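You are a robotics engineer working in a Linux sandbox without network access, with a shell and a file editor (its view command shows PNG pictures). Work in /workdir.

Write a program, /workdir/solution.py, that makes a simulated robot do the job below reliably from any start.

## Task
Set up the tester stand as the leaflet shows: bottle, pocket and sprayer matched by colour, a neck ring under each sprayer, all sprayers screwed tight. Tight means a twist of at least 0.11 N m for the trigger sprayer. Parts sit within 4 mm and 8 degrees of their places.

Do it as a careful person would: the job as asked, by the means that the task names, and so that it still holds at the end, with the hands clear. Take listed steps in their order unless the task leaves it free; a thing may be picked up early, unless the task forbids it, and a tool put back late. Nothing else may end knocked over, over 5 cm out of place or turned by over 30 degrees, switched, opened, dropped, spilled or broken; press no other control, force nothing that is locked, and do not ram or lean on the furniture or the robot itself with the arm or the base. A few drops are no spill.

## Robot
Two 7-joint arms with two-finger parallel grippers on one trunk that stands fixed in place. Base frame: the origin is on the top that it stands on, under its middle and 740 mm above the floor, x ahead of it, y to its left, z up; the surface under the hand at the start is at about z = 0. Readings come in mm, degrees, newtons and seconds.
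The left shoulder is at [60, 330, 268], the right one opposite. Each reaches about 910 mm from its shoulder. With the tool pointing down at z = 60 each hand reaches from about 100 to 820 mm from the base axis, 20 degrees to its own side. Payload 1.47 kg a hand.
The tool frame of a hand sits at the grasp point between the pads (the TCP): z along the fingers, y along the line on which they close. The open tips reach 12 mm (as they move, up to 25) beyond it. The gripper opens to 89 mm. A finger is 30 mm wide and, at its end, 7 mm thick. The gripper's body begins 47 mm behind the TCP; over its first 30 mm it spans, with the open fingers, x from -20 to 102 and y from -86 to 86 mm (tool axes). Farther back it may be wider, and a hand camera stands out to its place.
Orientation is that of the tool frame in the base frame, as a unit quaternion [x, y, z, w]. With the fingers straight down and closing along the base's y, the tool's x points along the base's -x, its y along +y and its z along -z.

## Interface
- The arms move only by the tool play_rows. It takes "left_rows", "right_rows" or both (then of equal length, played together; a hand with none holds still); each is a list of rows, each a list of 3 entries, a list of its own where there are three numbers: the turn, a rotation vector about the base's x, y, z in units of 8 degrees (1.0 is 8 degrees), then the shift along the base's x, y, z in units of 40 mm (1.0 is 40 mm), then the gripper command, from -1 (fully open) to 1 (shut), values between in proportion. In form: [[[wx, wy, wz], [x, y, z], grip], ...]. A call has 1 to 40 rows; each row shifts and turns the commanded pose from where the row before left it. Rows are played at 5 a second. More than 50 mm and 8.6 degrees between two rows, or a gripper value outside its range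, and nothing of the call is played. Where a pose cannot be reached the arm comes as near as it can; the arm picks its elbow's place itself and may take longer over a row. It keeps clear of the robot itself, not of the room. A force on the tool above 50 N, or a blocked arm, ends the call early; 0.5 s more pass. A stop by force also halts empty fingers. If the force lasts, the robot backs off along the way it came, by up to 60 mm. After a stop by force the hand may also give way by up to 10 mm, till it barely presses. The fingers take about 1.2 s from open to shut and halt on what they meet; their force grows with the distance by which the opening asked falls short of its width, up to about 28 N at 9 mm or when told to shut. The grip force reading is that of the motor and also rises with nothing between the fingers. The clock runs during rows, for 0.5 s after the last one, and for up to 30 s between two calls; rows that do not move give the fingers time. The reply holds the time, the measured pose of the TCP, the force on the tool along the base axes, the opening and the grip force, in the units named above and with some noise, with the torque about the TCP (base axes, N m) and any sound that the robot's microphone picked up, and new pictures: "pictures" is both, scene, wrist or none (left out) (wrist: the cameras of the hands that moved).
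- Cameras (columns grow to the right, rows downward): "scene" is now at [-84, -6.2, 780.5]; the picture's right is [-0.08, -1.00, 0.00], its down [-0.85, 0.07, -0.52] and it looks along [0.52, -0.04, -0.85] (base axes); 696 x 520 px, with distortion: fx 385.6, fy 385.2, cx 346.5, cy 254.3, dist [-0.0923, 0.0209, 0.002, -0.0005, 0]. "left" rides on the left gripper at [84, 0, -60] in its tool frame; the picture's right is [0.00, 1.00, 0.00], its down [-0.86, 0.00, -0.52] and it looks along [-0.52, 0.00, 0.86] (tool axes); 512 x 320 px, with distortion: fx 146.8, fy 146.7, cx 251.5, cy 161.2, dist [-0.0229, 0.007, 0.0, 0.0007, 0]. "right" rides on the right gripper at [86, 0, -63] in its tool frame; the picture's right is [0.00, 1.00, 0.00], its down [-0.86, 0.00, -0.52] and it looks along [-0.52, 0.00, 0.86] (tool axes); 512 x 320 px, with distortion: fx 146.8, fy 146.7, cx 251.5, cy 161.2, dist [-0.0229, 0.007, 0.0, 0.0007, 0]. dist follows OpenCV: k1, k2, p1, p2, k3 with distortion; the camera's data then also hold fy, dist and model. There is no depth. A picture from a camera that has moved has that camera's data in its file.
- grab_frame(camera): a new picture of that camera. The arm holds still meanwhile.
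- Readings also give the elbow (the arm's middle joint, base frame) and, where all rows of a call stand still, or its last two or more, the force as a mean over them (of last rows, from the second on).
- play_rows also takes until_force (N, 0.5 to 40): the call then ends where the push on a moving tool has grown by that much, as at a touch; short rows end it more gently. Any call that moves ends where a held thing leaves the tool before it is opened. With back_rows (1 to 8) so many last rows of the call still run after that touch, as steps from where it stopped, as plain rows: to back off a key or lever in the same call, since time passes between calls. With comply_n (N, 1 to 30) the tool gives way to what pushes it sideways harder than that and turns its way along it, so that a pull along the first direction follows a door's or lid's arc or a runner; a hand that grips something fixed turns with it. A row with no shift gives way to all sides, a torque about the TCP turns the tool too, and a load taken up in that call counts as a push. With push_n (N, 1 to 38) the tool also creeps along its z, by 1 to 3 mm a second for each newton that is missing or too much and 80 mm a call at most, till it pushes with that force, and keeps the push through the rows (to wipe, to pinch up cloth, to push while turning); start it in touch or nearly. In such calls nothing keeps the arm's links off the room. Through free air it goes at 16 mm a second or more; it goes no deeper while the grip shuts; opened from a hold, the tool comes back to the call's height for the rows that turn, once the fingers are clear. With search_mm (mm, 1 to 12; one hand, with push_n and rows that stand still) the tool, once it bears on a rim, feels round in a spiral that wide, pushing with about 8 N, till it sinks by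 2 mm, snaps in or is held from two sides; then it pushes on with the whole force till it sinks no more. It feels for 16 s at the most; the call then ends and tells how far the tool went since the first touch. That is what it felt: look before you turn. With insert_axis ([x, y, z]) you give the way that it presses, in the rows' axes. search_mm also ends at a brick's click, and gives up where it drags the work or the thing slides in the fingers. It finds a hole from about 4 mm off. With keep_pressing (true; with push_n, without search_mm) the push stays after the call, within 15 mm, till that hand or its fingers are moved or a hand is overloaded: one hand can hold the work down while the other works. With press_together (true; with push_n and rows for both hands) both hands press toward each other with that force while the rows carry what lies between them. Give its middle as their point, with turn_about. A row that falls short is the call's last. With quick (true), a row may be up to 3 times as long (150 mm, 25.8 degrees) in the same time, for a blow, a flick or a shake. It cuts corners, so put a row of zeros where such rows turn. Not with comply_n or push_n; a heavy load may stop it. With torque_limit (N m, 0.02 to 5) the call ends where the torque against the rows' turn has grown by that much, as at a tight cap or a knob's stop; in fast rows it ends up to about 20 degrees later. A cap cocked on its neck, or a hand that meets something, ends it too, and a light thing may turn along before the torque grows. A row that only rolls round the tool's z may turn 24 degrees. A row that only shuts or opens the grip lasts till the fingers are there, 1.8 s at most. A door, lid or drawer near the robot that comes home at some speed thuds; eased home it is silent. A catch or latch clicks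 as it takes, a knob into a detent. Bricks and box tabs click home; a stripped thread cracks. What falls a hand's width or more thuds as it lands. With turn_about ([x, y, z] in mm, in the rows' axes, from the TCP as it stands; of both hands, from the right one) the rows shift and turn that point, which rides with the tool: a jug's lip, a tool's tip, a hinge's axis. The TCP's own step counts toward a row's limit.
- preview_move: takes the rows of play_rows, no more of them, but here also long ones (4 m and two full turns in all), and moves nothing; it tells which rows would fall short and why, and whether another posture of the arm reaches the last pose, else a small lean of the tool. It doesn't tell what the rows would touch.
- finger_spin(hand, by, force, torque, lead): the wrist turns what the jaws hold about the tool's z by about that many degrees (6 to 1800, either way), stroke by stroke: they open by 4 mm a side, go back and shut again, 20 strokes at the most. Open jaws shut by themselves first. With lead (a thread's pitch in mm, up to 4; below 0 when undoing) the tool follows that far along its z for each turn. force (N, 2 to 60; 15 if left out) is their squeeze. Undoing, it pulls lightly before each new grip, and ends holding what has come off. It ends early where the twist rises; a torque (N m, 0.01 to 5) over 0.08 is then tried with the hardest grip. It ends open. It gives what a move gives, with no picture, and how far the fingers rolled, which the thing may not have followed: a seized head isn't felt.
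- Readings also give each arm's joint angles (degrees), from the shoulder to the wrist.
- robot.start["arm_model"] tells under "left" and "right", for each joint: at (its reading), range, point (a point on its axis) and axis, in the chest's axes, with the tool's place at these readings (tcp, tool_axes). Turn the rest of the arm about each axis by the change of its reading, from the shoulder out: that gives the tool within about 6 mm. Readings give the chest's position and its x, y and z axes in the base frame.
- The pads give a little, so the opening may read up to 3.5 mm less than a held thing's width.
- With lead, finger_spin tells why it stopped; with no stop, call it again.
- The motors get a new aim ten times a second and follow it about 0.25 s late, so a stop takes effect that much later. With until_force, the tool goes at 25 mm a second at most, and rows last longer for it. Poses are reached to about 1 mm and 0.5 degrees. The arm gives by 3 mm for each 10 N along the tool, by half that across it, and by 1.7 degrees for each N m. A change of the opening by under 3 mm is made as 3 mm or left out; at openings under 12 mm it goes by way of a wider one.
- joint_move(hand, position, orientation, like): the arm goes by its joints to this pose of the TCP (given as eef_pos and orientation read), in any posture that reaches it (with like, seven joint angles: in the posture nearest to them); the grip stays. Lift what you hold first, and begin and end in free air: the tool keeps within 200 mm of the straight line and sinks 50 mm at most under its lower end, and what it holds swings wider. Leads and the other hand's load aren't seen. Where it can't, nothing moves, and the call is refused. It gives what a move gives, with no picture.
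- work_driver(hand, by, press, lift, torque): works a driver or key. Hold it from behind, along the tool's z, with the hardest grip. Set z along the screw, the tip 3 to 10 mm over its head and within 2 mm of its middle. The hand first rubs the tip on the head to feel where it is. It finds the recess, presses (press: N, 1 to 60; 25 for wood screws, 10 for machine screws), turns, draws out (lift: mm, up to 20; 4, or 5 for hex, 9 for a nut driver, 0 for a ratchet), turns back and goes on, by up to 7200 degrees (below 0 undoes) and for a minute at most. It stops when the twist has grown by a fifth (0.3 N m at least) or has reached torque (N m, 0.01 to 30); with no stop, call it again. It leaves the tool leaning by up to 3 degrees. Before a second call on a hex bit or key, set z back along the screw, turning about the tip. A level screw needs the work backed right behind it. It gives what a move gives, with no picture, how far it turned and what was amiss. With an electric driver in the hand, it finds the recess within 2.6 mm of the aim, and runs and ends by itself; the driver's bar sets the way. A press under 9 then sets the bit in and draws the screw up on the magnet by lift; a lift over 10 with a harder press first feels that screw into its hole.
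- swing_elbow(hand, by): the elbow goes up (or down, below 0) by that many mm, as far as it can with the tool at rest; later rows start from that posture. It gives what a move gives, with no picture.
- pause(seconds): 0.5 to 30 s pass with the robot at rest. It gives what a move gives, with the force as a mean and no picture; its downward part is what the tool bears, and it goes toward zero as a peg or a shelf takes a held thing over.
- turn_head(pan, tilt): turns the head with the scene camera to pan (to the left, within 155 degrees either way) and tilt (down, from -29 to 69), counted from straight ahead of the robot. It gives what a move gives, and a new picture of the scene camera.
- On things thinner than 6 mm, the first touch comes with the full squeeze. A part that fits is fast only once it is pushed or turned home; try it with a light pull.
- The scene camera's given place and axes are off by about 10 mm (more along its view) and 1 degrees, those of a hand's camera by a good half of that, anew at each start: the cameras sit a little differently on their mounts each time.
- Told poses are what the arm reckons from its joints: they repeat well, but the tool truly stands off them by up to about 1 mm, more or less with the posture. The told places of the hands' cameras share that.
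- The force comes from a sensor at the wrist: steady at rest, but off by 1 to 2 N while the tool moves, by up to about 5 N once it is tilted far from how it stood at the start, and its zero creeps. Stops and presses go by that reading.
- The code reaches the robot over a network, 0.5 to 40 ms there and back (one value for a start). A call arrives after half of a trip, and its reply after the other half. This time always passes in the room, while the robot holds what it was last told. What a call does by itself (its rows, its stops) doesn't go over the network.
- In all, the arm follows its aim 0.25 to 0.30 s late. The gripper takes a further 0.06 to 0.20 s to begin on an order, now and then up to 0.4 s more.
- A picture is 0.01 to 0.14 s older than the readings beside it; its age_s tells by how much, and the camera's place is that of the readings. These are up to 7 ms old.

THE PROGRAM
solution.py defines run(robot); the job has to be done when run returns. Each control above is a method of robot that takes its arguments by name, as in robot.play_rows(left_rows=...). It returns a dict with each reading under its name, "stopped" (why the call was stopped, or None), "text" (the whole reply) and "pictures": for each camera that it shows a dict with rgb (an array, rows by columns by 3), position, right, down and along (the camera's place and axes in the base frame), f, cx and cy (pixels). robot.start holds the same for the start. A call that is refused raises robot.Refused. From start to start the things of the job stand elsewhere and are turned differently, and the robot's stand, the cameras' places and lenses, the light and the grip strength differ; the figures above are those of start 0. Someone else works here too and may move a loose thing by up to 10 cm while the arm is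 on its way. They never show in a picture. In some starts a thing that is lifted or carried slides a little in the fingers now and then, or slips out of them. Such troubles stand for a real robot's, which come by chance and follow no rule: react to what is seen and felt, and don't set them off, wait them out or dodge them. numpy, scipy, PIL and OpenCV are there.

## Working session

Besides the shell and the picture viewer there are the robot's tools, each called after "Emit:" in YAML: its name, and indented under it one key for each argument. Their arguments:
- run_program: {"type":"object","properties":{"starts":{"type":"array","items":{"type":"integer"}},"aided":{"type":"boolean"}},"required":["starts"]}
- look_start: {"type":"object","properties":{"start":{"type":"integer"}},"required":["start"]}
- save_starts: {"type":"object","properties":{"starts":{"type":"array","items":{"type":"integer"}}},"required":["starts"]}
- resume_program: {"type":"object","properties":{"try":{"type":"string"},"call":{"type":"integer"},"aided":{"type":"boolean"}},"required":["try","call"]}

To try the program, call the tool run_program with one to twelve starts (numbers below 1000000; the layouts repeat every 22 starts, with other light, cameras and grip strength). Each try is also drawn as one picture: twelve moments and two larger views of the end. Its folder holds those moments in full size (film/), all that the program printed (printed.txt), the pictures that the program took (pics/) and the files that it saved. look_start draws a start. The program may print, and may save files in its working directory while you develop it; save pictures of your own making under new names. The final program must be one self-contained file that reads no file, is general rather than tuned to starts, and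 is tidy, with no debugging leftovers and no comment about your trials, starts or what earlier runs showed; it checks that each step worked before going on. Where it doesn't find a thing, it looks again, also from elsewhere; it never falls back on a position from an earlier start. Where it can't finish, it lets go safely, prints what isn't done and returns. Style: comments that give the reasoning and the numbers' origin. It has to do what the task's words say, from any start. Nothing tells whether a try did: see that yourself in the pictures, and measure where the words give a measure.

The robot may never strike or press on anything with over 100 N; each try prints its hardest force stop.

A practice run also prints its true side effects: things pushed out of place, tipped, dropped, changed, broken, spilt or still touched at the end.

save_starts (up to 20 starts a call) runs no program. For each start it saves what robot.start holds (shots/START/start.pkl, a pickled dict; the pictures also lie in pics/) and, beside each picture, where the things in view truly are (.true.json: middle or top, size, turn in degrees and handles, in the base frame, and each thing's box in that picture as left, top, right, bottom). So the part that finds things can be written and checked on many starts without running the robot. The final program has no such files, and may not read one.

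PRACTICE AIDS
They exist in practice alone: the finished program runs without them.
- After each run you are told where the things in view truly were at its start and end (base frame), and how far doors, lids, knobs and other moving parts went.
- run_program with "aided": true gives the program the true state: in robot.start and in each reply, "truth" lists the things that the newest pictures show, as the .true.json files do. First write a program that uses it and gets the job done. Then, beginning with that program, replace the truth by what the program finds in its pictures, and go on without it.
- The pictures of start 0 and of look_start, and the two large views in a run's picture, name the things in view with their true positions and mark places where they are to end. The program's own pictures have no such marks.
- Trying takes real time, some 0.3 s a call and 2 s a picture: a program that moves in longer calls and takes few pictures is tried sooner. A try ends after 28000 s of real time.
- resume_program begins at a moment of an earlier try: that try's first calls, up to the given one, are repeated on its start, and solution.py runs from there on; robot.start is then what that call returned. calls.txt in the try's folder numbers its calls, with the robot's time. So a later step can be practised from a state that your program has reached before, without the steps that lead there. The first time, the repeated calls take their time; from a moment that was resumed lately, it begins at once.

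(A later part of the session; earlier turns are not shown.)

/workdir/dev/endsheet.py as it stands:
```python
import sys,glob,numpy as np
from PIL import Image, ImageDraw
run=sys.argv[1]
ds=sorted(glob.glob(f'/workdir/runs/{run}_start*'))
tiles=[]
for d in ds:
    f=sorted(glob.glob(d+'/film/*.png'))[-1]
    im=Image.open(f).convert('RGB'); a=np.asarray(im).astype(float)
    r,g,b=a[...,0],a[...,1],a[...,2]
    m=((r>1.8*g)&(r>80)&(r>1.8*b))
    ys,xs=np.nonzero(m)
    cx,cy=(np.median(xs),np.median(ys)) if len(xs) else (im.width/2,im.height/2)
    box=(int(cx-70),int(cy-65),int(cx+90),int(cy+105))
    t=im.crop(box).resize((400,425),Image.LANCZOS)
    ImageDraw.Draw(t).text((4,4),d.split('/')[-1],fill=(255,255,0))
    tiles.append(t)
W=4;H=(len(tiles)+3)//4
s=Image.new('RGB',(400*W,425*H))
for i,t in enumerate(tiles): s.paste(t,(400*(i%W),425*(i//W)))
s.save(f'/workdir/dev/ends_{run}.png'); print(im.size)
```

View /workdir/dev/tmp_159.png

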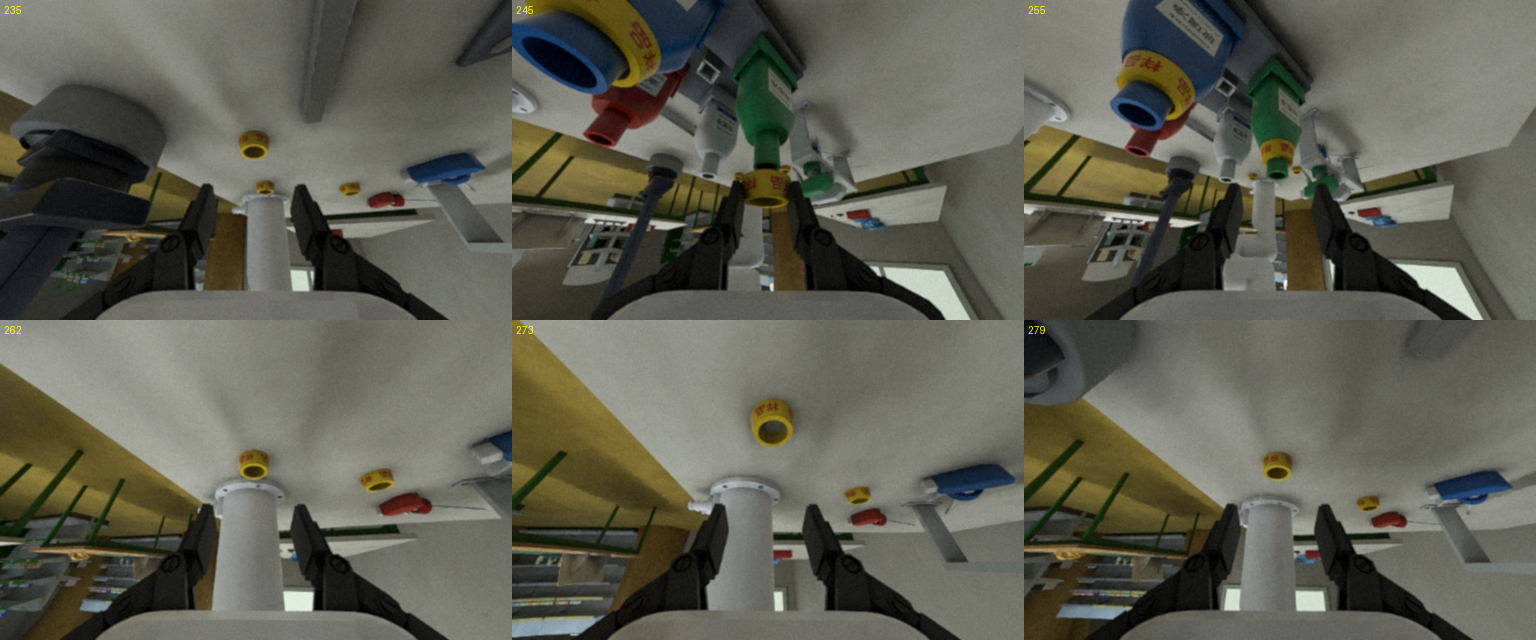

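Emit:
run_program:
  starts: [162,163,164,165,166,167,168,169,170,171]

```text
start 162: the program ran to its end; ended at 1606 s after 900 calls; force stops 0; side effects: none; picture: runs/056_start162/film.png
truly, at the start (base frame, mm): spray bottle middle [346.0, 128.0, 80.0], turned 9.0 degrees; neck ring middle [330.0, -236.0, 9.0], turned 9.0 degrees; spray bottle middle [399.0, 348.0, 80.0], turned -175.0 degrees; neck ring middle [248.0, -284.0, 9.0], turned 148.0 degrees; spray bottle middle [433.0, 155.0, 80.0], turned -124.0 degrees; neck ring middle [263.0, -399.0, 9.0], turned -71.0 degrees; spray bottle middle [326.0, 214.0, 80.0], turned -104.0 degrees; neck ring middle [327.0, -506.0, 9.0], turned -175.0 degrees; square post middle [236.0, -69.0, 8.0], turned -99.0 degrees; tester sign middle [231.0, 356.0, 45.0], turned -139.0 degrees; trigger sprayer middle [422.0, -380.0, 96.0], turned -90.0 degrees; trigger sprayer middle [423.0, -184.0, 18.0], turned -52.0 degrees; trigger sprayer middle [422.0, -440.0, 96.0], turned -90.0 degrees; trigger sprayer middle [422.0, -320.0, 96.0], turned -90.0 degrees; leaflet middle [643.0, 277.0, 133.0], turned -88.0 degrees
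truly, at the end (base frame, mm): spray bottle middle [458.0, 8.0, 118.0], turned 87.0 degrees; neck ring middle [459.0, 9.0, 173.0], turned 33.0 degrees; spray bottle middle [458.0, -108.0, 118.0], turned 87.0 degrees; neck ring middle [458.0, -108.0, 173.0], turned 141.0 degrees; spray bottle middle [342.0, 8.0, 88.0], turned -93.0 degrees; neck ring middle [342.0, 7.0, 143.0], turned 27.0 degrees; spray bottle middle [342.0, -108.0, 88.0], turned -93.0 degrees; neck ring middle [341.0, -107.0, 143.0], turned -75.0 degrees; square post middle [400.0, -50.0, 133.0], turned -90.0 degrees; tester sign middle [401.0, -50.0, 283.0], turned -90.0 degrees; trigger sprayer middle [450.0, 8.0, 158.0], turned -89.0 degrees; trigger sprayer middle [450.0, -108.0, 158.0], turned -90.0 degrees; trigger sprayer middle [334.0, 8.0, 128.0], turned -88.0 degrees; trigger sprayer middle [334.0, -108.0, 128.0], turned -90.0 degrees

start 163: the program ran to its end; ended at 1853 s after 1050 calls; force stops 0; side effects: none; picture: runs/056_start163/film.png
truly, at the start (base frame, mm): spray bottle middle [182.0, 412.0, 80.0], turned 139.0 degrees; neck ring middle [340.0, 106.0, 9.0], turned 67.0 degrees; spray bottle middle [375.0, 664.0, 80.0], turned 123.0 degrees; neck ring middle [235.0, 68.0, 9.0], turned -79.0 degrees; spray bottle middle [371.0, 462.0, 80.0], turned 63.0 degrees; neck ring middle [267.0, -82.0, 9.0], turned 157.0 degrees; spray bottle middle [268.0, 472.0, 80.0], turned -97.0 degrees; neck ring middle [214.0, -163.0, 9.0], turned -52.0 degrees; square post middle [268.0, 269.0, 8.0], turned -93.0 degrees; tester sign middle [152.0, 573.0, 45.0], turned -3.0 degrees; trigger sprayer middle [507.0, -72.0, 18.0], turned -103.0 degrees; trigger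 sprayer middle [422.0, 40.0, 96.0], turned -90.0 degrees; trigger sprayer middle [388.0, -209.0, 18.0], turned -15.0 degrees; trigger sprayer middle [422.0, -20.0, 96.0], turned -90.0 degrees
truly, at the end (base frame, mm): spray bottle middle [458.0, 308.0, 118.0], turned 87.0 degrees; neck ring middle [458.0, 308.0, 173.0], turned -170.0 degrees; spray bottle middle [458.0, 192.0, 118.0], turned 87.0 degrees; neck ring middle [459.0, 192.0, 173.0], turned -73.0 degrees; spray bottle middle [342.0, 308.0, 88.0], turned 87.0 degrees; neck ring middle [341.0, 307.0, 143.0], turned -154.0 degrees; spray bottle middle [342.0, 192.0, 88.0], turned -93.0 degrees; neck ring middle [341.0, 192.0, 143.0], turned 21.0 degrees; square post middle [400.0, 250.0, 133.0], turned 0.0 degrees; tester sign middle [400.0, 250.0, 283.0], turned -90.0 degrees; trigger sprayer middle [450.0, 308.0, 158.0], turned -89.0 degrees; trigger sprayer middle [450.0, 192.0, 158.0], turned -90.0 degrees; trigger sprayer middle [334.0, 308.0, 128.0], turned -92.0 degrees; trigger sprayer middle [334.0, 192.0, 128.0], turned -87.0 degrees

start 164: the program ran to its end; ended at 1883 s after 1127 calls; force stops 0; side effects: none; picture: runs/056_start164/film.png
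truly, at the start (base frame, mm): spray bottle middle [316.0, 246.0, 80.0], turned -102.0 degrees; neck ring middle [148.0, -102.0, 9.0], turned 155.0 degrees; spray bottle middle [345.0, 468.0, 80.0], turned -145.0 degrees; neck ring middle [132.0, -172.0, 9.0], turned 86.0 degrees; spray bottle middle [419.0, 267.0, 80.0], turned 43.0 degrees; neck ring middle [289.0, -201.0, 9.0], turned -170.0 degrees; spray bottle middle [449.0, 360.0, 80.0], turned 178.0 degrees; neck ring middle [217.0, -312.0, 9.0], turned -66.0 degrees; square post middle [185.0, 93.0, 8.0], turned -96.0 degrees; tester sign middle [50.0, 187.0, 45.0], turned 28.0 degrees; trigger sprayer middle [372.0, -280.0, 96.0], turned -90.0 degrees; trigger sprayer middle [557.0, 84.0, 18.0], turned 86.0 degrees; trigger sprayer middle [372.0, -340.0, 96.0], turned -90.0 degrees; trigger sprayer middle [372.0, -220.0, 96.0], turned -90.0 degrees; leaflet middle [619.0, 450.0, 133.0], turned -90.0 degrees
truly, at the end (base frame, mm): spray bottle middle [408.0, 108.0, 118.0], turned -93.0 degrees; neck ring middle [408.0, -7.0, 173.0], turned 122.0 degrees; spray bottle middle [408.0, -8.0, 118.0], turned 87.0 degrees; neck ring middle [291.0, 108.0, 143.0], turned 70.0 degrees; spray bottle middle [292.0, 108.0, 88.0], turned 87.0 degrees; neck ring middle [408.0, 109.0, 173.0], turned 70.0 degrees; spray bottle middle [292.0, -8.0, 88.0], turned 87.0 degrees; neck ring middle [293.0, -9.0, 143.0], turned -65.0 degrees; square post middle [350.0, 50.0, 133.0], turned -90.0 degrees; tester sign middle [350.0, 50.0, 283.0], turned -90.0 degrees; trigger sprayer middle [400.0, 108.0, 158.0], turned -87.0 degrees; trigger sprayer middle [400.0, -8.0, 158.0], turned -90.0 degrees; trigger sprayer middle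 [284.0, 108.0, 128.0], turned -91.0 degrees; trigger sprayer middle [284.0, -8.0, 128.0], turned -90.0 degrees

start 165: the program ran to its end; ended at 1731 s after 927 calls; force stops 0; side effects: none; picture: runs/056_start165/film.png
truly, at the start (base frame, mm): spray bottle middle [209.0, 53.0, 80.0], turned -132.0 degrees; neck ring middle [184.0, -300.0, 9.0], turned 159.0 degrees; spray bottle middle [252.0, 314.0, 80.0], turned -92.0 degrees; neck ring middle [208.0, -397.0, 9.0], turned -81.0 degrees; spray bottle middle [314.0, 91.0, 80.0], turned -62.0 degrees; neck ring middle [228.0, -473.0, 9.0], turned 104.0 degrees; spray bottle middle [160.0, 219.0, 80.0], turned -118.0 degrees; neck ring middle [86.0, -455.0, 9.0], turned 6.0 degrees; square post middle [104.0, -116.0, 8.0], turned -92.0 degrees; tester sign middle [80.0, 159.0, 45.0], turned 74.0 degrees; trigger sprayer middle [322.0, -430.0, 96.0], turned -90.0 degrees; trigger sprayer middle [415.0, -279.0, 15.0], turned -53.0 degrees; trigger sprayer middle [409.0, -554.0, 18.0], turned -153.0 degrees; trigger sprayer middle [435.0, -364.0, 18.0], turned -124.0 degrees; leaflet middle [482.0, 358.0, 133.0], turned -95.0 degrees
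truly, at the end (base frame, mm): spray bottle middle [358.0, -42.0, 118.0], turned -93.0 degrees; neck ring middle [358.0, -43.0, 173.0], turned 174.0 degrees; spray bottle middle [358.0, -158.0, 118.0], turned -93.0 degrees; neck ring middle [357.0, -159.0, 173.0], turned 40.0 degrees; spray bottle middle [242.0, -42.0, 88.0], turned -93.0 degrees; neck ring middle [241.0, -42.0, 143.0], turned -107.0 degrees; spray bottle middle [242.0, -158.0, 88.0], turned -93.0 degrees; neck ring middle [242.0, -159.0, 143.0], turned 104.0 degrees; square post middle [300.0, -100.0, 133.0], turned -90.0 degrees; tester sign middle [300.0, -100.0, 283.0], turned 90.0 degrees; trigger sprayer middle [350.0, -42.0, 158.0], turned -91.0 degrees; trigger sprayer middle [350.0, -158.0, 158.0], turned -91.0 degrees; trigger sprayer middle [234.0, -43.0, 128.0], turned -88.0 degrees; trigger sprayer middle [234.0, -159.0, 128.0], turned -89.0 degrees

start 166: the program ran to its end; ended at 1589 s after 846 calls; force stops 0; side effects: none; picture: runs/056_start166/film.png
truly, at the start (base frame, mm): spray bottle middle [192.0, 359.0, 80.0], turned -9.0 degrees; neck ring middle [316.0, 60.0, 9.0], turned 159.0 degrees; spray bottle middle [450.0, 720.0, 80.0], turned -26.0 degrees; neck ring middle [241.0, -54.0, 9.0], turned 146.0 degrees; spray bottle middle [480.0, 453.0, 80.0], turned -33.0 degrees; neck ring middle [323.0, -121.0, 9.0], turned -129.0 degrees; spray bottle middle [263.0, 477.0, 80.0], turned -172.0 degrees; neck ring middle [104.0, -164.0, 9.0], turned 72.0 degrees; square post middle [249.0, 170.0, 8.0], turned -99.0 degrees; tester sign middle [107.0, 651.0, 45.0], turned -1.0 degrees; trigger sprayer middle [422.0, -80.0, 96.0], turned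 -90.0 degrees; trigger sprayer middle [422.0, 40.0, 96.0], turned -90.0 degrees; trigger sprayer middle [426.0, -183.0, 18.0], turned -41.0 degrees; trigger sprayer middle [422.0, -20.0, 96.0], turned -90.0 degrees; leaflet middle [674.0, 662.0, 133.0], turned -87.0 degrees
truly, at the end (base frame, mm): spray bottle middle [458.0, 308.0, 118.0], turned 87.0 degrees; neck ring middle [458.0, 309.0, 173.0], turned -143.0 degrees; spray bottle middle [458.0, 192.0, 118.0], turned -93.0 degrees; neck ring middle [458.0, 192.0, 173.0], turned -132.0 degrees; spray bottle middle [342.0, 308.0, 88.0], turned -93.0 degrees; neck ring middle [341.0, 308.0, 143.0], turned 63.0 degrees; spray bottle middle [342.0, 192.0, 88.0], turned 87.0 degrees; neck ring middle [342.0, 192.0, 143.0], turned 141.0 degrees; square post middle [400.0, 250.0, 133.0], turned -180.0 degrees; tester sign middle [400.0, 250.0, 283.0], turned -90.0 degrees; trigger sprayer middle [450.0, 308.0, 158.0], turned -88.0 degrees; trigger sprayer middle [450.0, 192.0, 158.0], turned -88.0 degrees; trigger sprayer middle [334.0, 308.0, 128.0], turned -88.0 degrees; trigger sprayer middle [334.0, 192.0, 128.0], turned -88.0 degrees

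start 167: the program ran to its end; ended at 1509 s after 859 calls; force stops 0; side effects: none; picture: runs/056_start167/film.png
truly, at the start (base frame, mm): spray bottle middle [386.0, 101.0, 80.0], turned -154.0 degrees; neck ring middle [179.0, -192.0, 9.0], turned 87.0 degrees; spray bottle middle [491.0, 324.0, 80.0], turned -44.0 degrees; neck ring middle [299.0, -310.0, 9.0], turned -142.0 degrees; spray bottle middle [492.0, 183.0, 80.0], turned -76.0 degrees; neck ring middle [264.0, -406.0, 9.0], turned 108.0 degrees; spray bottle middle [306.0, 243.0, 80.0], turned -140.0 degrees; neck ring middle [391.0, -607.0, 9.0], turned 93.0 degrees; square post middle [274.0, 36.0, 8.0], turned -100.0 degrees; tester sign middle [161.0, 12.0, 45.0], turned 107.0 degrees; trigger sprayer middle [422.0, -380.0, 96.0], turned -90.0 degrees; trigger sprayer middle [422.0, -260.0, 96.0], turned -90.0 degrees; trigger sprayer middle [422.0, -440.0, 96.0], turned -90.0 degrees; trigger sprayer middle [422.0, -320.0, 96.0], turned -90.0 degrees
truly, at the end (base frame, mm): spray bottle middle [458.0, 8.0, 118.0], turned -93.0 degrees; neck ring middle [459.0, 9.0, 173.0], turned 106.0 degrees; spray bottle middle [458.0, -108.0, 118.0], turned -93.0 degrees; neck ring middle [458.0, -107.0, 173.0], turned 172.0 degrees; spray bottle middle [342.0, 8.0, 88.0], turned -93.0 degrees; neck ring middle [343.0, 9.0, 143.0], turned -163.0 degrees; spray bottle middle [342.0, -108.0, 88.0], turned -93.0 degrees; neck ring middle [342.0, -109.0, 143.0], turned -158.0 degrees; square post middle [400.0, -50.0, 133.0], turned 0.0 degrees; tester sign middle [400.0, -50.0, 283.0], turned 90.0 degrees; trigger sprayer middle [450.0, 8.0, 158.0], turned -87.0 degrees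; trigger sprayer middle [450.0, -108.0, 158.0], turned -88.0 degrees; trigger sprayer middle [334.0, 9.0, 128.0], turned -93.0 degrees; trigger sprayer middle [334.0, -108.0, 128.0], turned -92.0 degrees

start 168: the program ran to its end; ended at 1502 s after 816 calls; force stops 0; side effects: none; picture: runs/056_start168/film.png
truly, at the start (base frame, mm): spray bottle middle [341.0, 371.0, 80.0], turned -149.0 degrees; neck ring middle [195.0, -95.0, 9.0], turned 103.0 degrees; spray bottle middle [386.0, 590.0, 80.0], turned 163.0 degrees; neck ring middle [298.0, -141.0, 9.0], turned -168.0 degrees; spray bottle middle [515.0, 331.0, 80.0], turned 26.0 degrees; neck ring middle [105.0, -169.0, 9.0], turned -67.0 degrees; spray bottle middle [353.0, 491.0, 80.0], turned -93.0 degrees; neck ring middle [223.0, -256.0, 9.0], turned 98.0 degrees; square post middle [210.0, 183.0, 8.0], turned -56.0 degrees; tester sign middle [225.0, 447.0, 45.0], turned 124.0 degrees; trigger sprayer middle [422.0, -180.0, 96.0], turned -90.0 degrees; trigger sprayer middle [422.0, -60.0, 96.0], turned -90.0 degrees; trigger sprayer middle [267.0, -347.0, 18.0], turned 157.0 degrees; trigger sprayer middle [422.0, -120.0, 96.0], turned -90.0 degrees; leaflet middle [676.0, 530.0, 133.0], turned -93.0 degrees
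truly, at the end (base frame, mm): spray bottle middle [458.0, 208.0, 118.0], turned -93.0 degrees; neck ring middle [458.0, 92.0, 173.0], turned 88.0 degrees; spray bottle middle [458.0, 92.0, 118.0], turned 87.0 degrees; neck ring middle [459.0, 208.0, 173.0], turned -103.0 degrees; spray bottle middle [342.0, 208.0, 88.0], turned 88.0 degrees; neck ring middle [341.0, 207.0, 143.0], turned 167.0 degrees; spray bottle middle [342.0, 92.0, 88.0], turned -93.0 degrees; neck ring middle [343.0, 91.0, 143.0], turned 106.0 degrees; square post middle [400.0, 150.0, 133.0], turned 90.0 degrees; tester sign middle [400.0, 150.0, 283.0], turned 90.0 degrees; trigger sprayer middle [450.0, 207.0, 158.0], turned -87.0 degrees; trigger sprayer middle [450.0, 92.0, 158.0], turned -88.0 degrees; trigger sprayer middle [334.0, 208.0, 128.0], turned -87.0 degrees; trigger sprayer middle [334.0, 92.0, 128.0], turned -88.0 degrees

start 169: the program ran to its end; ended at 1724 s after 919 calls; force stops 0; side effects: none; picture: runs/056_start169/film.png
truly, at the start (base frame, mm): spray bottle middle [331.0, 100.0, 80.0], turned 133.0 degrees; neck ring middle [315.0, -278.0, 9.0], turned 106.0 degrees; spray bottle middle [405.0, 333.0, 80.0], turned 173.0 degrees; neck ring middle [232.0, -355.0, 9.0], turned -32.0 degrees; spray bottle middle [475.0, 130.0, 80.0], turned 15.0 degrees; neck ring middle [302.0, -353.0, 9.0], turned -13.0 degrees; spray bottle middle [312.0, 261.0, 80.0], turned -159.0 degrees; neck ring middle [313.0, -526.0, 9.0], turned -136.0 degrees; square post middle [164.0, -103.0, 8.0], turned -119.0 degrees; tester sign middle [107.0, 124.0, 45.0], turned 45.0 degrees; trigger sprayer middle [372.0, -430.0, 96.0], turned -90.0 degrees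; trigger sprayer middle [464.0, -202.0, 18.0], turned -118.0 degrees; trigger sprayer middle [404.0, -471.0, 18.0], turned -49.0 degrees; trigger sprayer middle [454.0, -386.0, 18.0], turned 125.0 degrees
truly, at the end (base frame, mm): spray bottle middle [408.0, -42.0, 118.0], turned 87.0 degrees; neck ring middle [407.0, -42.0, 173.0], turned 62.0 degrees; spray bottle middle [408.0, -158.0, 118.0], turned 87.0 degrees; neck ring middle [292.0, -41.0, 143.0], turned 83.0 degrees; spray bottle middle [292.0, -42.0, 88.0], turned -93.0 degrees; neck ring middle [409.0, -159.0, 173.0], turned -120.0 degrees; spray bottle middle [292.0, -158.0, 88.0], turned 87.0 degrees; neck ring middle [292.0, -158.0, 143.0], turned 15.0 degrees; square post middle [350.0, -99.0, 133.0], turned -90.0 degrees; tester sign middle [350.0, -99.0, 283.0], turned -90.0 degrees; trigger sprayer middle [400.0, -42.0, 158.0], turned -89.0 degrees; trigger sprayer middle [400.0, -158.0, 158.0], turned -90.0 degrees; trigger sprayer middle [284.0, -42.0, 128.0], turned -91.0 degrees; trigger sprayer middle [284.0, -159.0, 128.0], turned -88.0 degrees

start 170: the program ran to its end; ended at 1842 s after 1022 calls; force stops 0; side effects: none; picture: runs/056_start170/film.png
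truly, at the start (base frame, mm): spray bottle middle [352.0, 191.0, 80.0], turned -171.0 degrees; neck ring middle [334.0, -124.0, 9.0], turned 127.0 degrees; spray bottle middle [495.0, 407.0, 80.0], turned -1.0 degrees; neck ring middle [320.0, -236.0, 9.0], turned -75.0 degrees; spray bottle middle [466.0, 319.0, 80.0], turned -130.0 degrees; neck ring middle [118.0, -236.0, 9.0], turned 11.0 degrees; spray bottle middle [239.0, 337.0, 80.0], turned -1.0 degrees; neck ring middle [304.0, -402.0, 9.0], turned -10.0 degrees; square post middle [249.0, 150.0, 8.0], turned -103.0 degrees; tester sign middle [454.0, 470.0, 45.0], turned -179.0 degrees; trigger sprayer middle [422.0, -280.0, 96.0], turned -90.0 degrees; trigger sprayer middle [422.0, -160.0, 96.0], turned -90.0 degrees; trigger sprayer middle [409.0, -358.0, 18.0], turned -135.0 degrees; trigger sprayer middle [422.0, -220.0, 96.0], turned -90.0 degrees; leaflet middle [676.0, 458.0, 133.0], turned -89.0 degrees
truly, at the end (base frame, mm): spray bottle middle [458.0, 108.0, 118.0], turned -93.0 degrees; neck ring middle [458.0, 108.0, 173.0], turned 111.0 degrees; spray bottle middle [458.0, -8.0, 118.0], turned -93.0 degrees; neck ring middle [458.0, -8.0, 173.0], turned -145.0 degrees; spray bottle middle [342.0, 107.0, 88.0], turned -93.0 degrees; neck ring middle [342.0, 108.0, 143.0], turned 14.0 degrees; spray bottle middle [342.0, -8.0, 88.0], turned -93.0 degrees; neck ring middle [341.0, -7.0, 143.0], turned 39.0 degrees; square post middle [400.0, 50.0, 133.0], turned -90.0 degrees; tester sign middle [399.0, 50.0, 283.0], turned 90.0 degrees; trigger sprayer middle [450.0, 107.0, 158.0], turned -89.0 degrees; trigger sprayer middle [450.0, -8.0, 158.0], turned -89.0 degrees; trigger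 sprayer middle [334.0, 108.0, 128.0], turned -90.0 degrees; trigger sprayer middle [334.0, -8.0, 128.0], turned -92.0 degrees

start 171: the program ran to its end; ended at 1905 s after 986 calls; force stops 0; side effects: none; picture: runs/056_start171/film.png
truly, at the start (base frame, mm): spray bottle middle [375.0, 456.0, 80.0], turned 172.0 degrees; neck ring middle [264.0, 74.0, 9.0], turned -150.0 degrees; spray bottle middle [476.0, 635.0, 80.0], turned -47.0 degrees; neck ring middle [125.0, -3.0, 9.0], turned -53.0 degrees; spray bottle middle [489.0, 478.0, 80.0], turned 173.0 degrees; neck ring middle [326.0, -100.0, 9.0], turned -81.0 degrees; spray bottle middle [399.0, 540.0, 80.0], turned -65.0 degrees; neck ring middle [221.0, -148.0, 9.0], turned -16.0 degrees; square post middle [216.0, 261.0, 8.0], turned -79.0 degrees; tester sign middle [103.0, 580.0, 45.0], turned -179.0 degrees; trigger sprayer middle [403.0, -128.0, 18.0], turned 26.0 degrees; trigger sprayer middle [354.0, 93.0, 13.0], turned -130.0 degrees; trigger sprayer middle [540.0, -104.0, 18.0], turned -103.0 degrees; trigger sprayer middle [422.0, -20.0, 96.0], turned -90.0 degrees; leaflet middle [659.0, 666.0, 133.0], turned -90.0 degrees
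truly, at the end (base frame, mm): spray bottle middle [458.0, 308.0, 118.0], turned -93.0 degrees; neck ring middle [457.0, 307.0, 173.0], turned -84.0 degrees; spray bottle middle [458.0, 192.0, 118.0], turned -93.0 degrees; neck ring middle [342.0, 308.0, 143.0], turned -142.0 degrees; spray bottle middle [342.0, 308.0, 88.0], turned 87.0 degrees; neck ring middle [458.0, 193.0, 173.0], turned -108.0 degrees; spray bottle middle [342.0, 192.0, 88.0], turned -93.0 degrees; neck ring middle [343.0, 193.0, 143.0], turned 61.0 degrees; square post middle [400.0, 250.0, 133.0], turned 180.0 degrees; tester sign middle [400.0, 250.0, 283.0], turned 89.0 degrees; trigger sprayer middle [450.0, 308.0, 158.0], turned -88.0 degrees; trigger sprayer middle [450.0, 192.0, 158.0], turned -88.0 degrees; trigger sprayer middle [334.0, 308.0, 128.0], turned -88.0 degrees; trigger sprayer middle [334.0, 192.0, 128.0], turned -87.0 degrees
```

```bash
cd /workdir; python dev/endsheet.py 056; for d in runs/056_start*; do echo "== $d: $(cat $d/printed.txt | head -5)"; awk '{t=$2; if ($4=="pause" && t-p>1.8) print; p=t}' $d/calls.txt | cut -c1-100; done; cmp solution.py dev/old/v15/final.py && cmp solution.py runs/056_start171/solution.py && echo same
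```

```text
(640, 400)
== runs/056_start162: 
896 1599.1 s pause
== runs/056_start163: 
210 390.4 s pause
1048 1848.7 s pause
== runs/056_start164: 
1017 1750.4 s pause
1122 1877.1 s pause
== runs/056_start165: 
782 1479.5 s pause
925 1725.4 s pause
== runs/056_start166: 
95 199.5 s pause
844 1585.0 s pause
== runs/056_start167: 
259 457.3 s pause
857 1503.8 s pause
== runs/056_start168: 
811 1494.8 s pause
== runs/056_start169: 
169 323.1 s pause
917 1717.9 s pause
== runs/056_start170: 
448 738.5 s pause
1020 1837.4 s pause
== runs/056_start171: 
147 283.9 s pause
690 1347.7 s pause
984 1900.5 s pause
same
```

View /workdir/dev/ends_056.png

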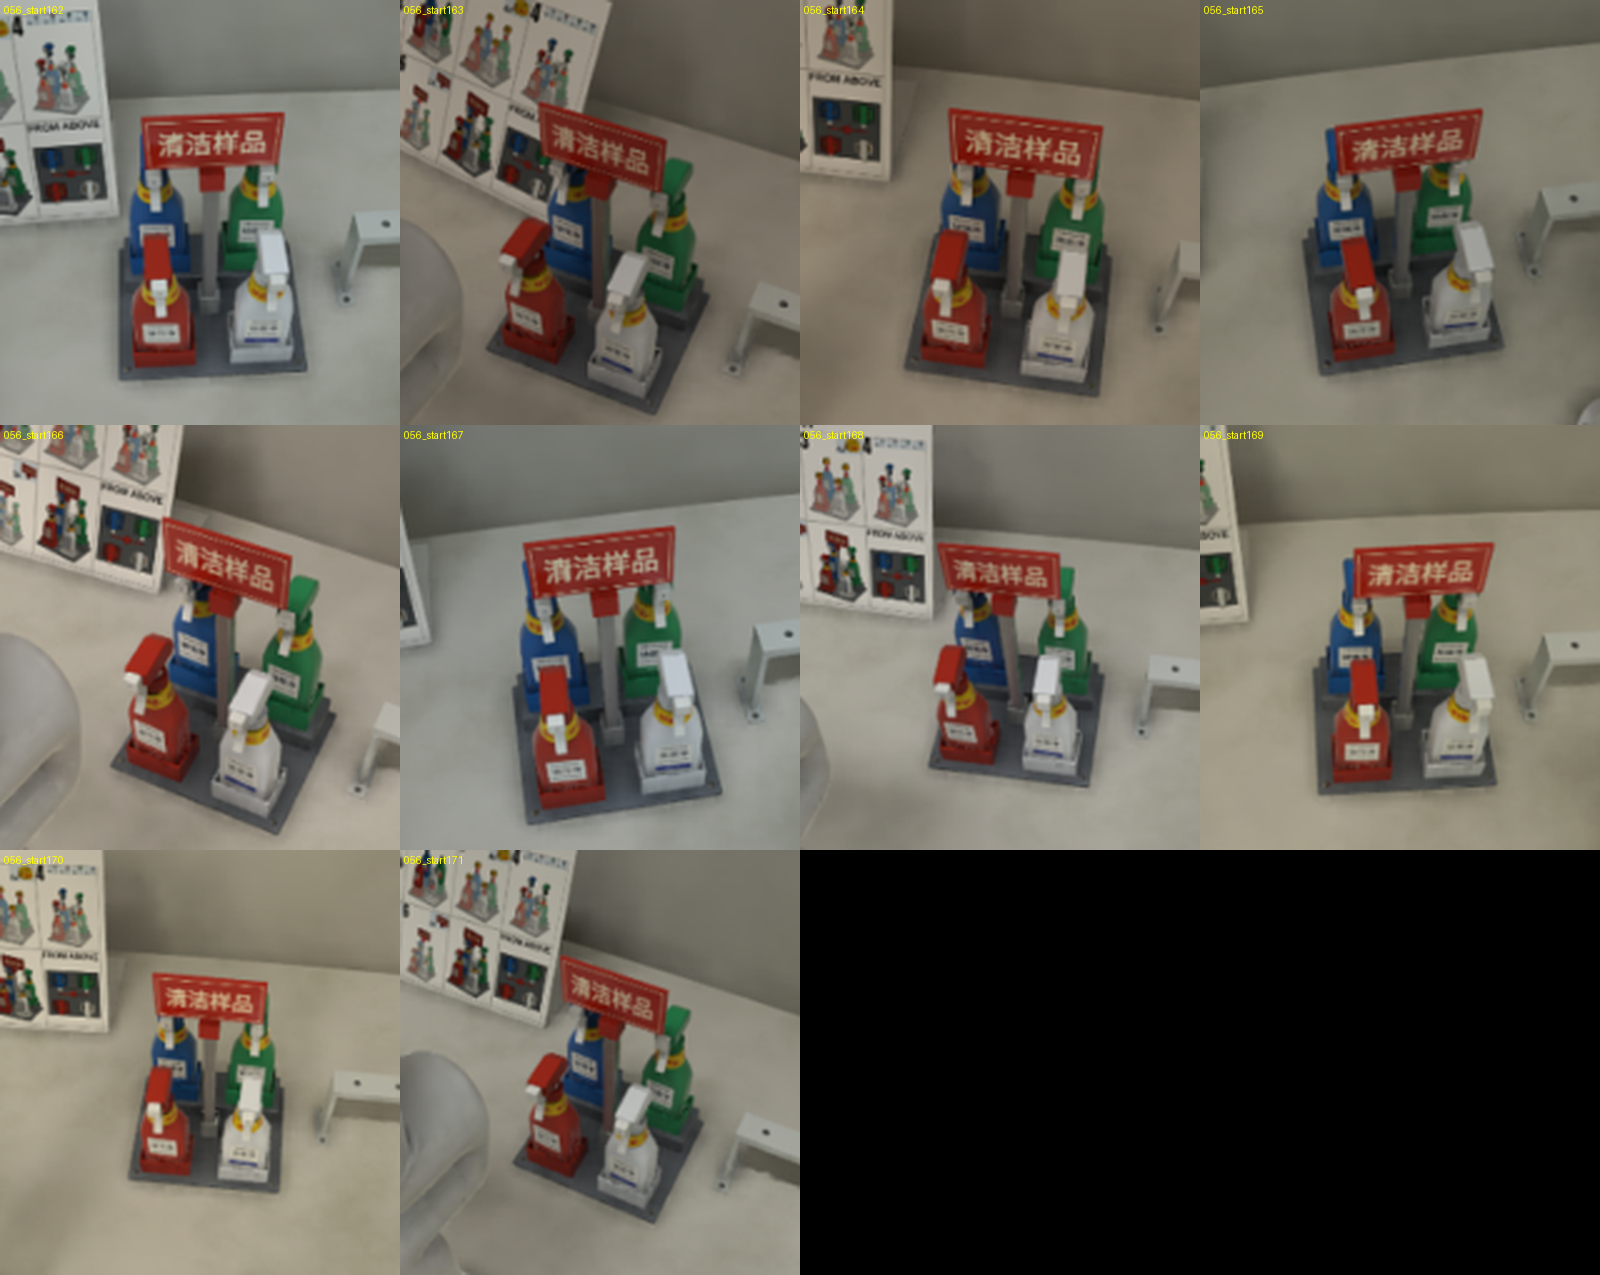

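```bash
cd /workdir; cat > dev/rec.py <<'E'
import json,glob,sys
from PIL import Image,ImageDraw
cases=[(163,210),(164,1017),(165,782),(166,95),(167,259),(169,169),(170,448),(171,147),(171,690)]
for part in range(3):
    W=Image.new('RGB',(512*4,320*3))
    for r,(st,c) in enumerate(cases[3*part:3*part+3]):
        d=f'runs/056_start{st}/'
        calls=[l.split() for l in open(d+'calls.txt')]
        grabs=[l for l in calls if l[3]=='grab_frame']
        pics=sorted(glob.glob(d+'pics/*.png'),key=lambda p:int(p.split('/')[-1].split('_')[0]))
        pics=pics[-len(grabs):]
        k=sum(int(g[0])<c for g in grabs)
        print(st,c,len(grabs),len(pics),' '.join(f"{l[0]}:{l[1]}:{l[3][:5]}" for l in calls[max(int(grabs[k-1][0])-2,c-16):c+6]))
        for i,j in enumerate(range(k-2,k+2)):
            im=Image.open(pics[j]).convert('RGB').resize((512,320)); ImageDraw.Draw(im).text((4,4),f'{st} call {grabs[j][0]} (rec {c}) {pics[j].split("/")[-1]}',fill='yellow'); W.paste(im,(512*i,320*r))
    W.save(f'dev/rec{part}.png')
E
python dev/rec.py
```

```text
163 210 82 82 202:376.8:play_ 203:376.8:grab_ 204:378.7:play_ 205:379.8:play_ 206:382.8:play_ 207:384.5:play_ 208:386.2:play_ 209:387.9:play_ 210:390.4:pause 211:395.1:play_ 212:396.9:play_ 213:396.9:grab_ 214:406.4:play_ 215:408.5:play_ 216:410.7:joint
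164 1017 79 79 1002:1731.5:play_ 1003:1732.7:play_ 1004:1733.7:pause 1005:1734.7:pause 1006:1735.7:pause 1007:1736.7:pause 1008:1738.3:play_ 1009:1739.8:play_ 1010:1741.0:play_ 1011:1742.0:pause 1012:1743.0:pause 1013:1744.0:pause 1014:1745.0:pause 1015:1746.4:play_ 1016:1747.9:play_ 1017:1750.4:pause 1018:1751.6:play_ 1019:1753.2:play_ 1020:1754.5:joint 1021:1756.7:joint 1022:1758.2:joint 1023:1760.5:joint
165 782 78 78 775:1463.2:play_ 776:1463.3:grab_ 777:1465.2:play_ 778:1466.4:play_ 779:1469.4:play_ 780:1471.2:play_ 781:1477.0:play_ 782:1479.5:pause 783:1480.7:play_ 784:1483.1:play_ 785:1484.6:joint 786:1486.1:joint 787:1487.6:joint 788:1489.2:joint
166 95 71 71 86:181.9:joint 87:182.0:grab_ 88:185.0:play_ 89:186.2:play_ 90:189.1:play_ 91:190.9:play_ 92:192.5:play_ 93:195.5:play_ 94:197.0:joint 95:199.5:pause 96:200.7:play_ 97:203.0:joint 98:205.4:play_ 99:205.4:grab_ 100:208.3:joint 101:208.3:grab_
167 259 71 71 251:442.5:play_ 252:442.5:grab_ 253:444.3:play_ 254:445.5:play_ 255:448.4:play_ 256:450.4:play_ 257:451.9:play_ 258:454.8:play_ 259:457.3:pause 260:458.4:play_ 261:460.4:joint 262:462.3:play_ 263:462.3:grab_ 264:465.1:joint 265:465.1:grab_
169 169 75 75 161:309.1:play_ 162:309.1:grab_ 163:311.1:play_ 164:312.3:play_ 165:315.2:play_ 166:317.0:play_ 167:318.8:play_ 168:320.5:play_ 169:323.1:pause 170:327.6:play_ 171:329.4:play_ 172:329.4:grab_ 173:334.1:play_ 174:336.2:play_ 175:338.0:joint
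170 448 80 80 444:731.3:play_ 445:731.4:grab_ 446:733.8:play_ 447:736.0:play_ 448:738.5:pause 449:739.7:play_ 450:741.4:play_ 451:743.4:joint 452:745.4:joint 453:746.8:joint 454:746.9:grab_
171 147 84 84 139:268.8:joint 140:268.9:grab_ 141:270.9:play_ 142:272.1:play_ 143:275.1:play_ 144:276.8:play_ 145:278.4:play_ 146:281.3:play_ 147:283.9:pause 148:285.1:play_ 149:288.5:joint 150:290.9:play_ 151:290.9:grab_ 152:293.9:joint 153:294.0:grab_
171 690 84 84 681:1326.1:play_ 682:1326.1:grab_ 683:1328.1:play_ 684:1329.3:play_ 685:1332.3:play_ 686:1334.1:play_ 687:1338.9:play_ 688:1343.7:play_ 689:1345.2:play_ 690:1347.7:pause 691:1348.9:play_ 692:1351.6:play_ 693:1353.8:joint 694:1356.0:joint 695:1358.3:joint 696:1360.5:joint
```

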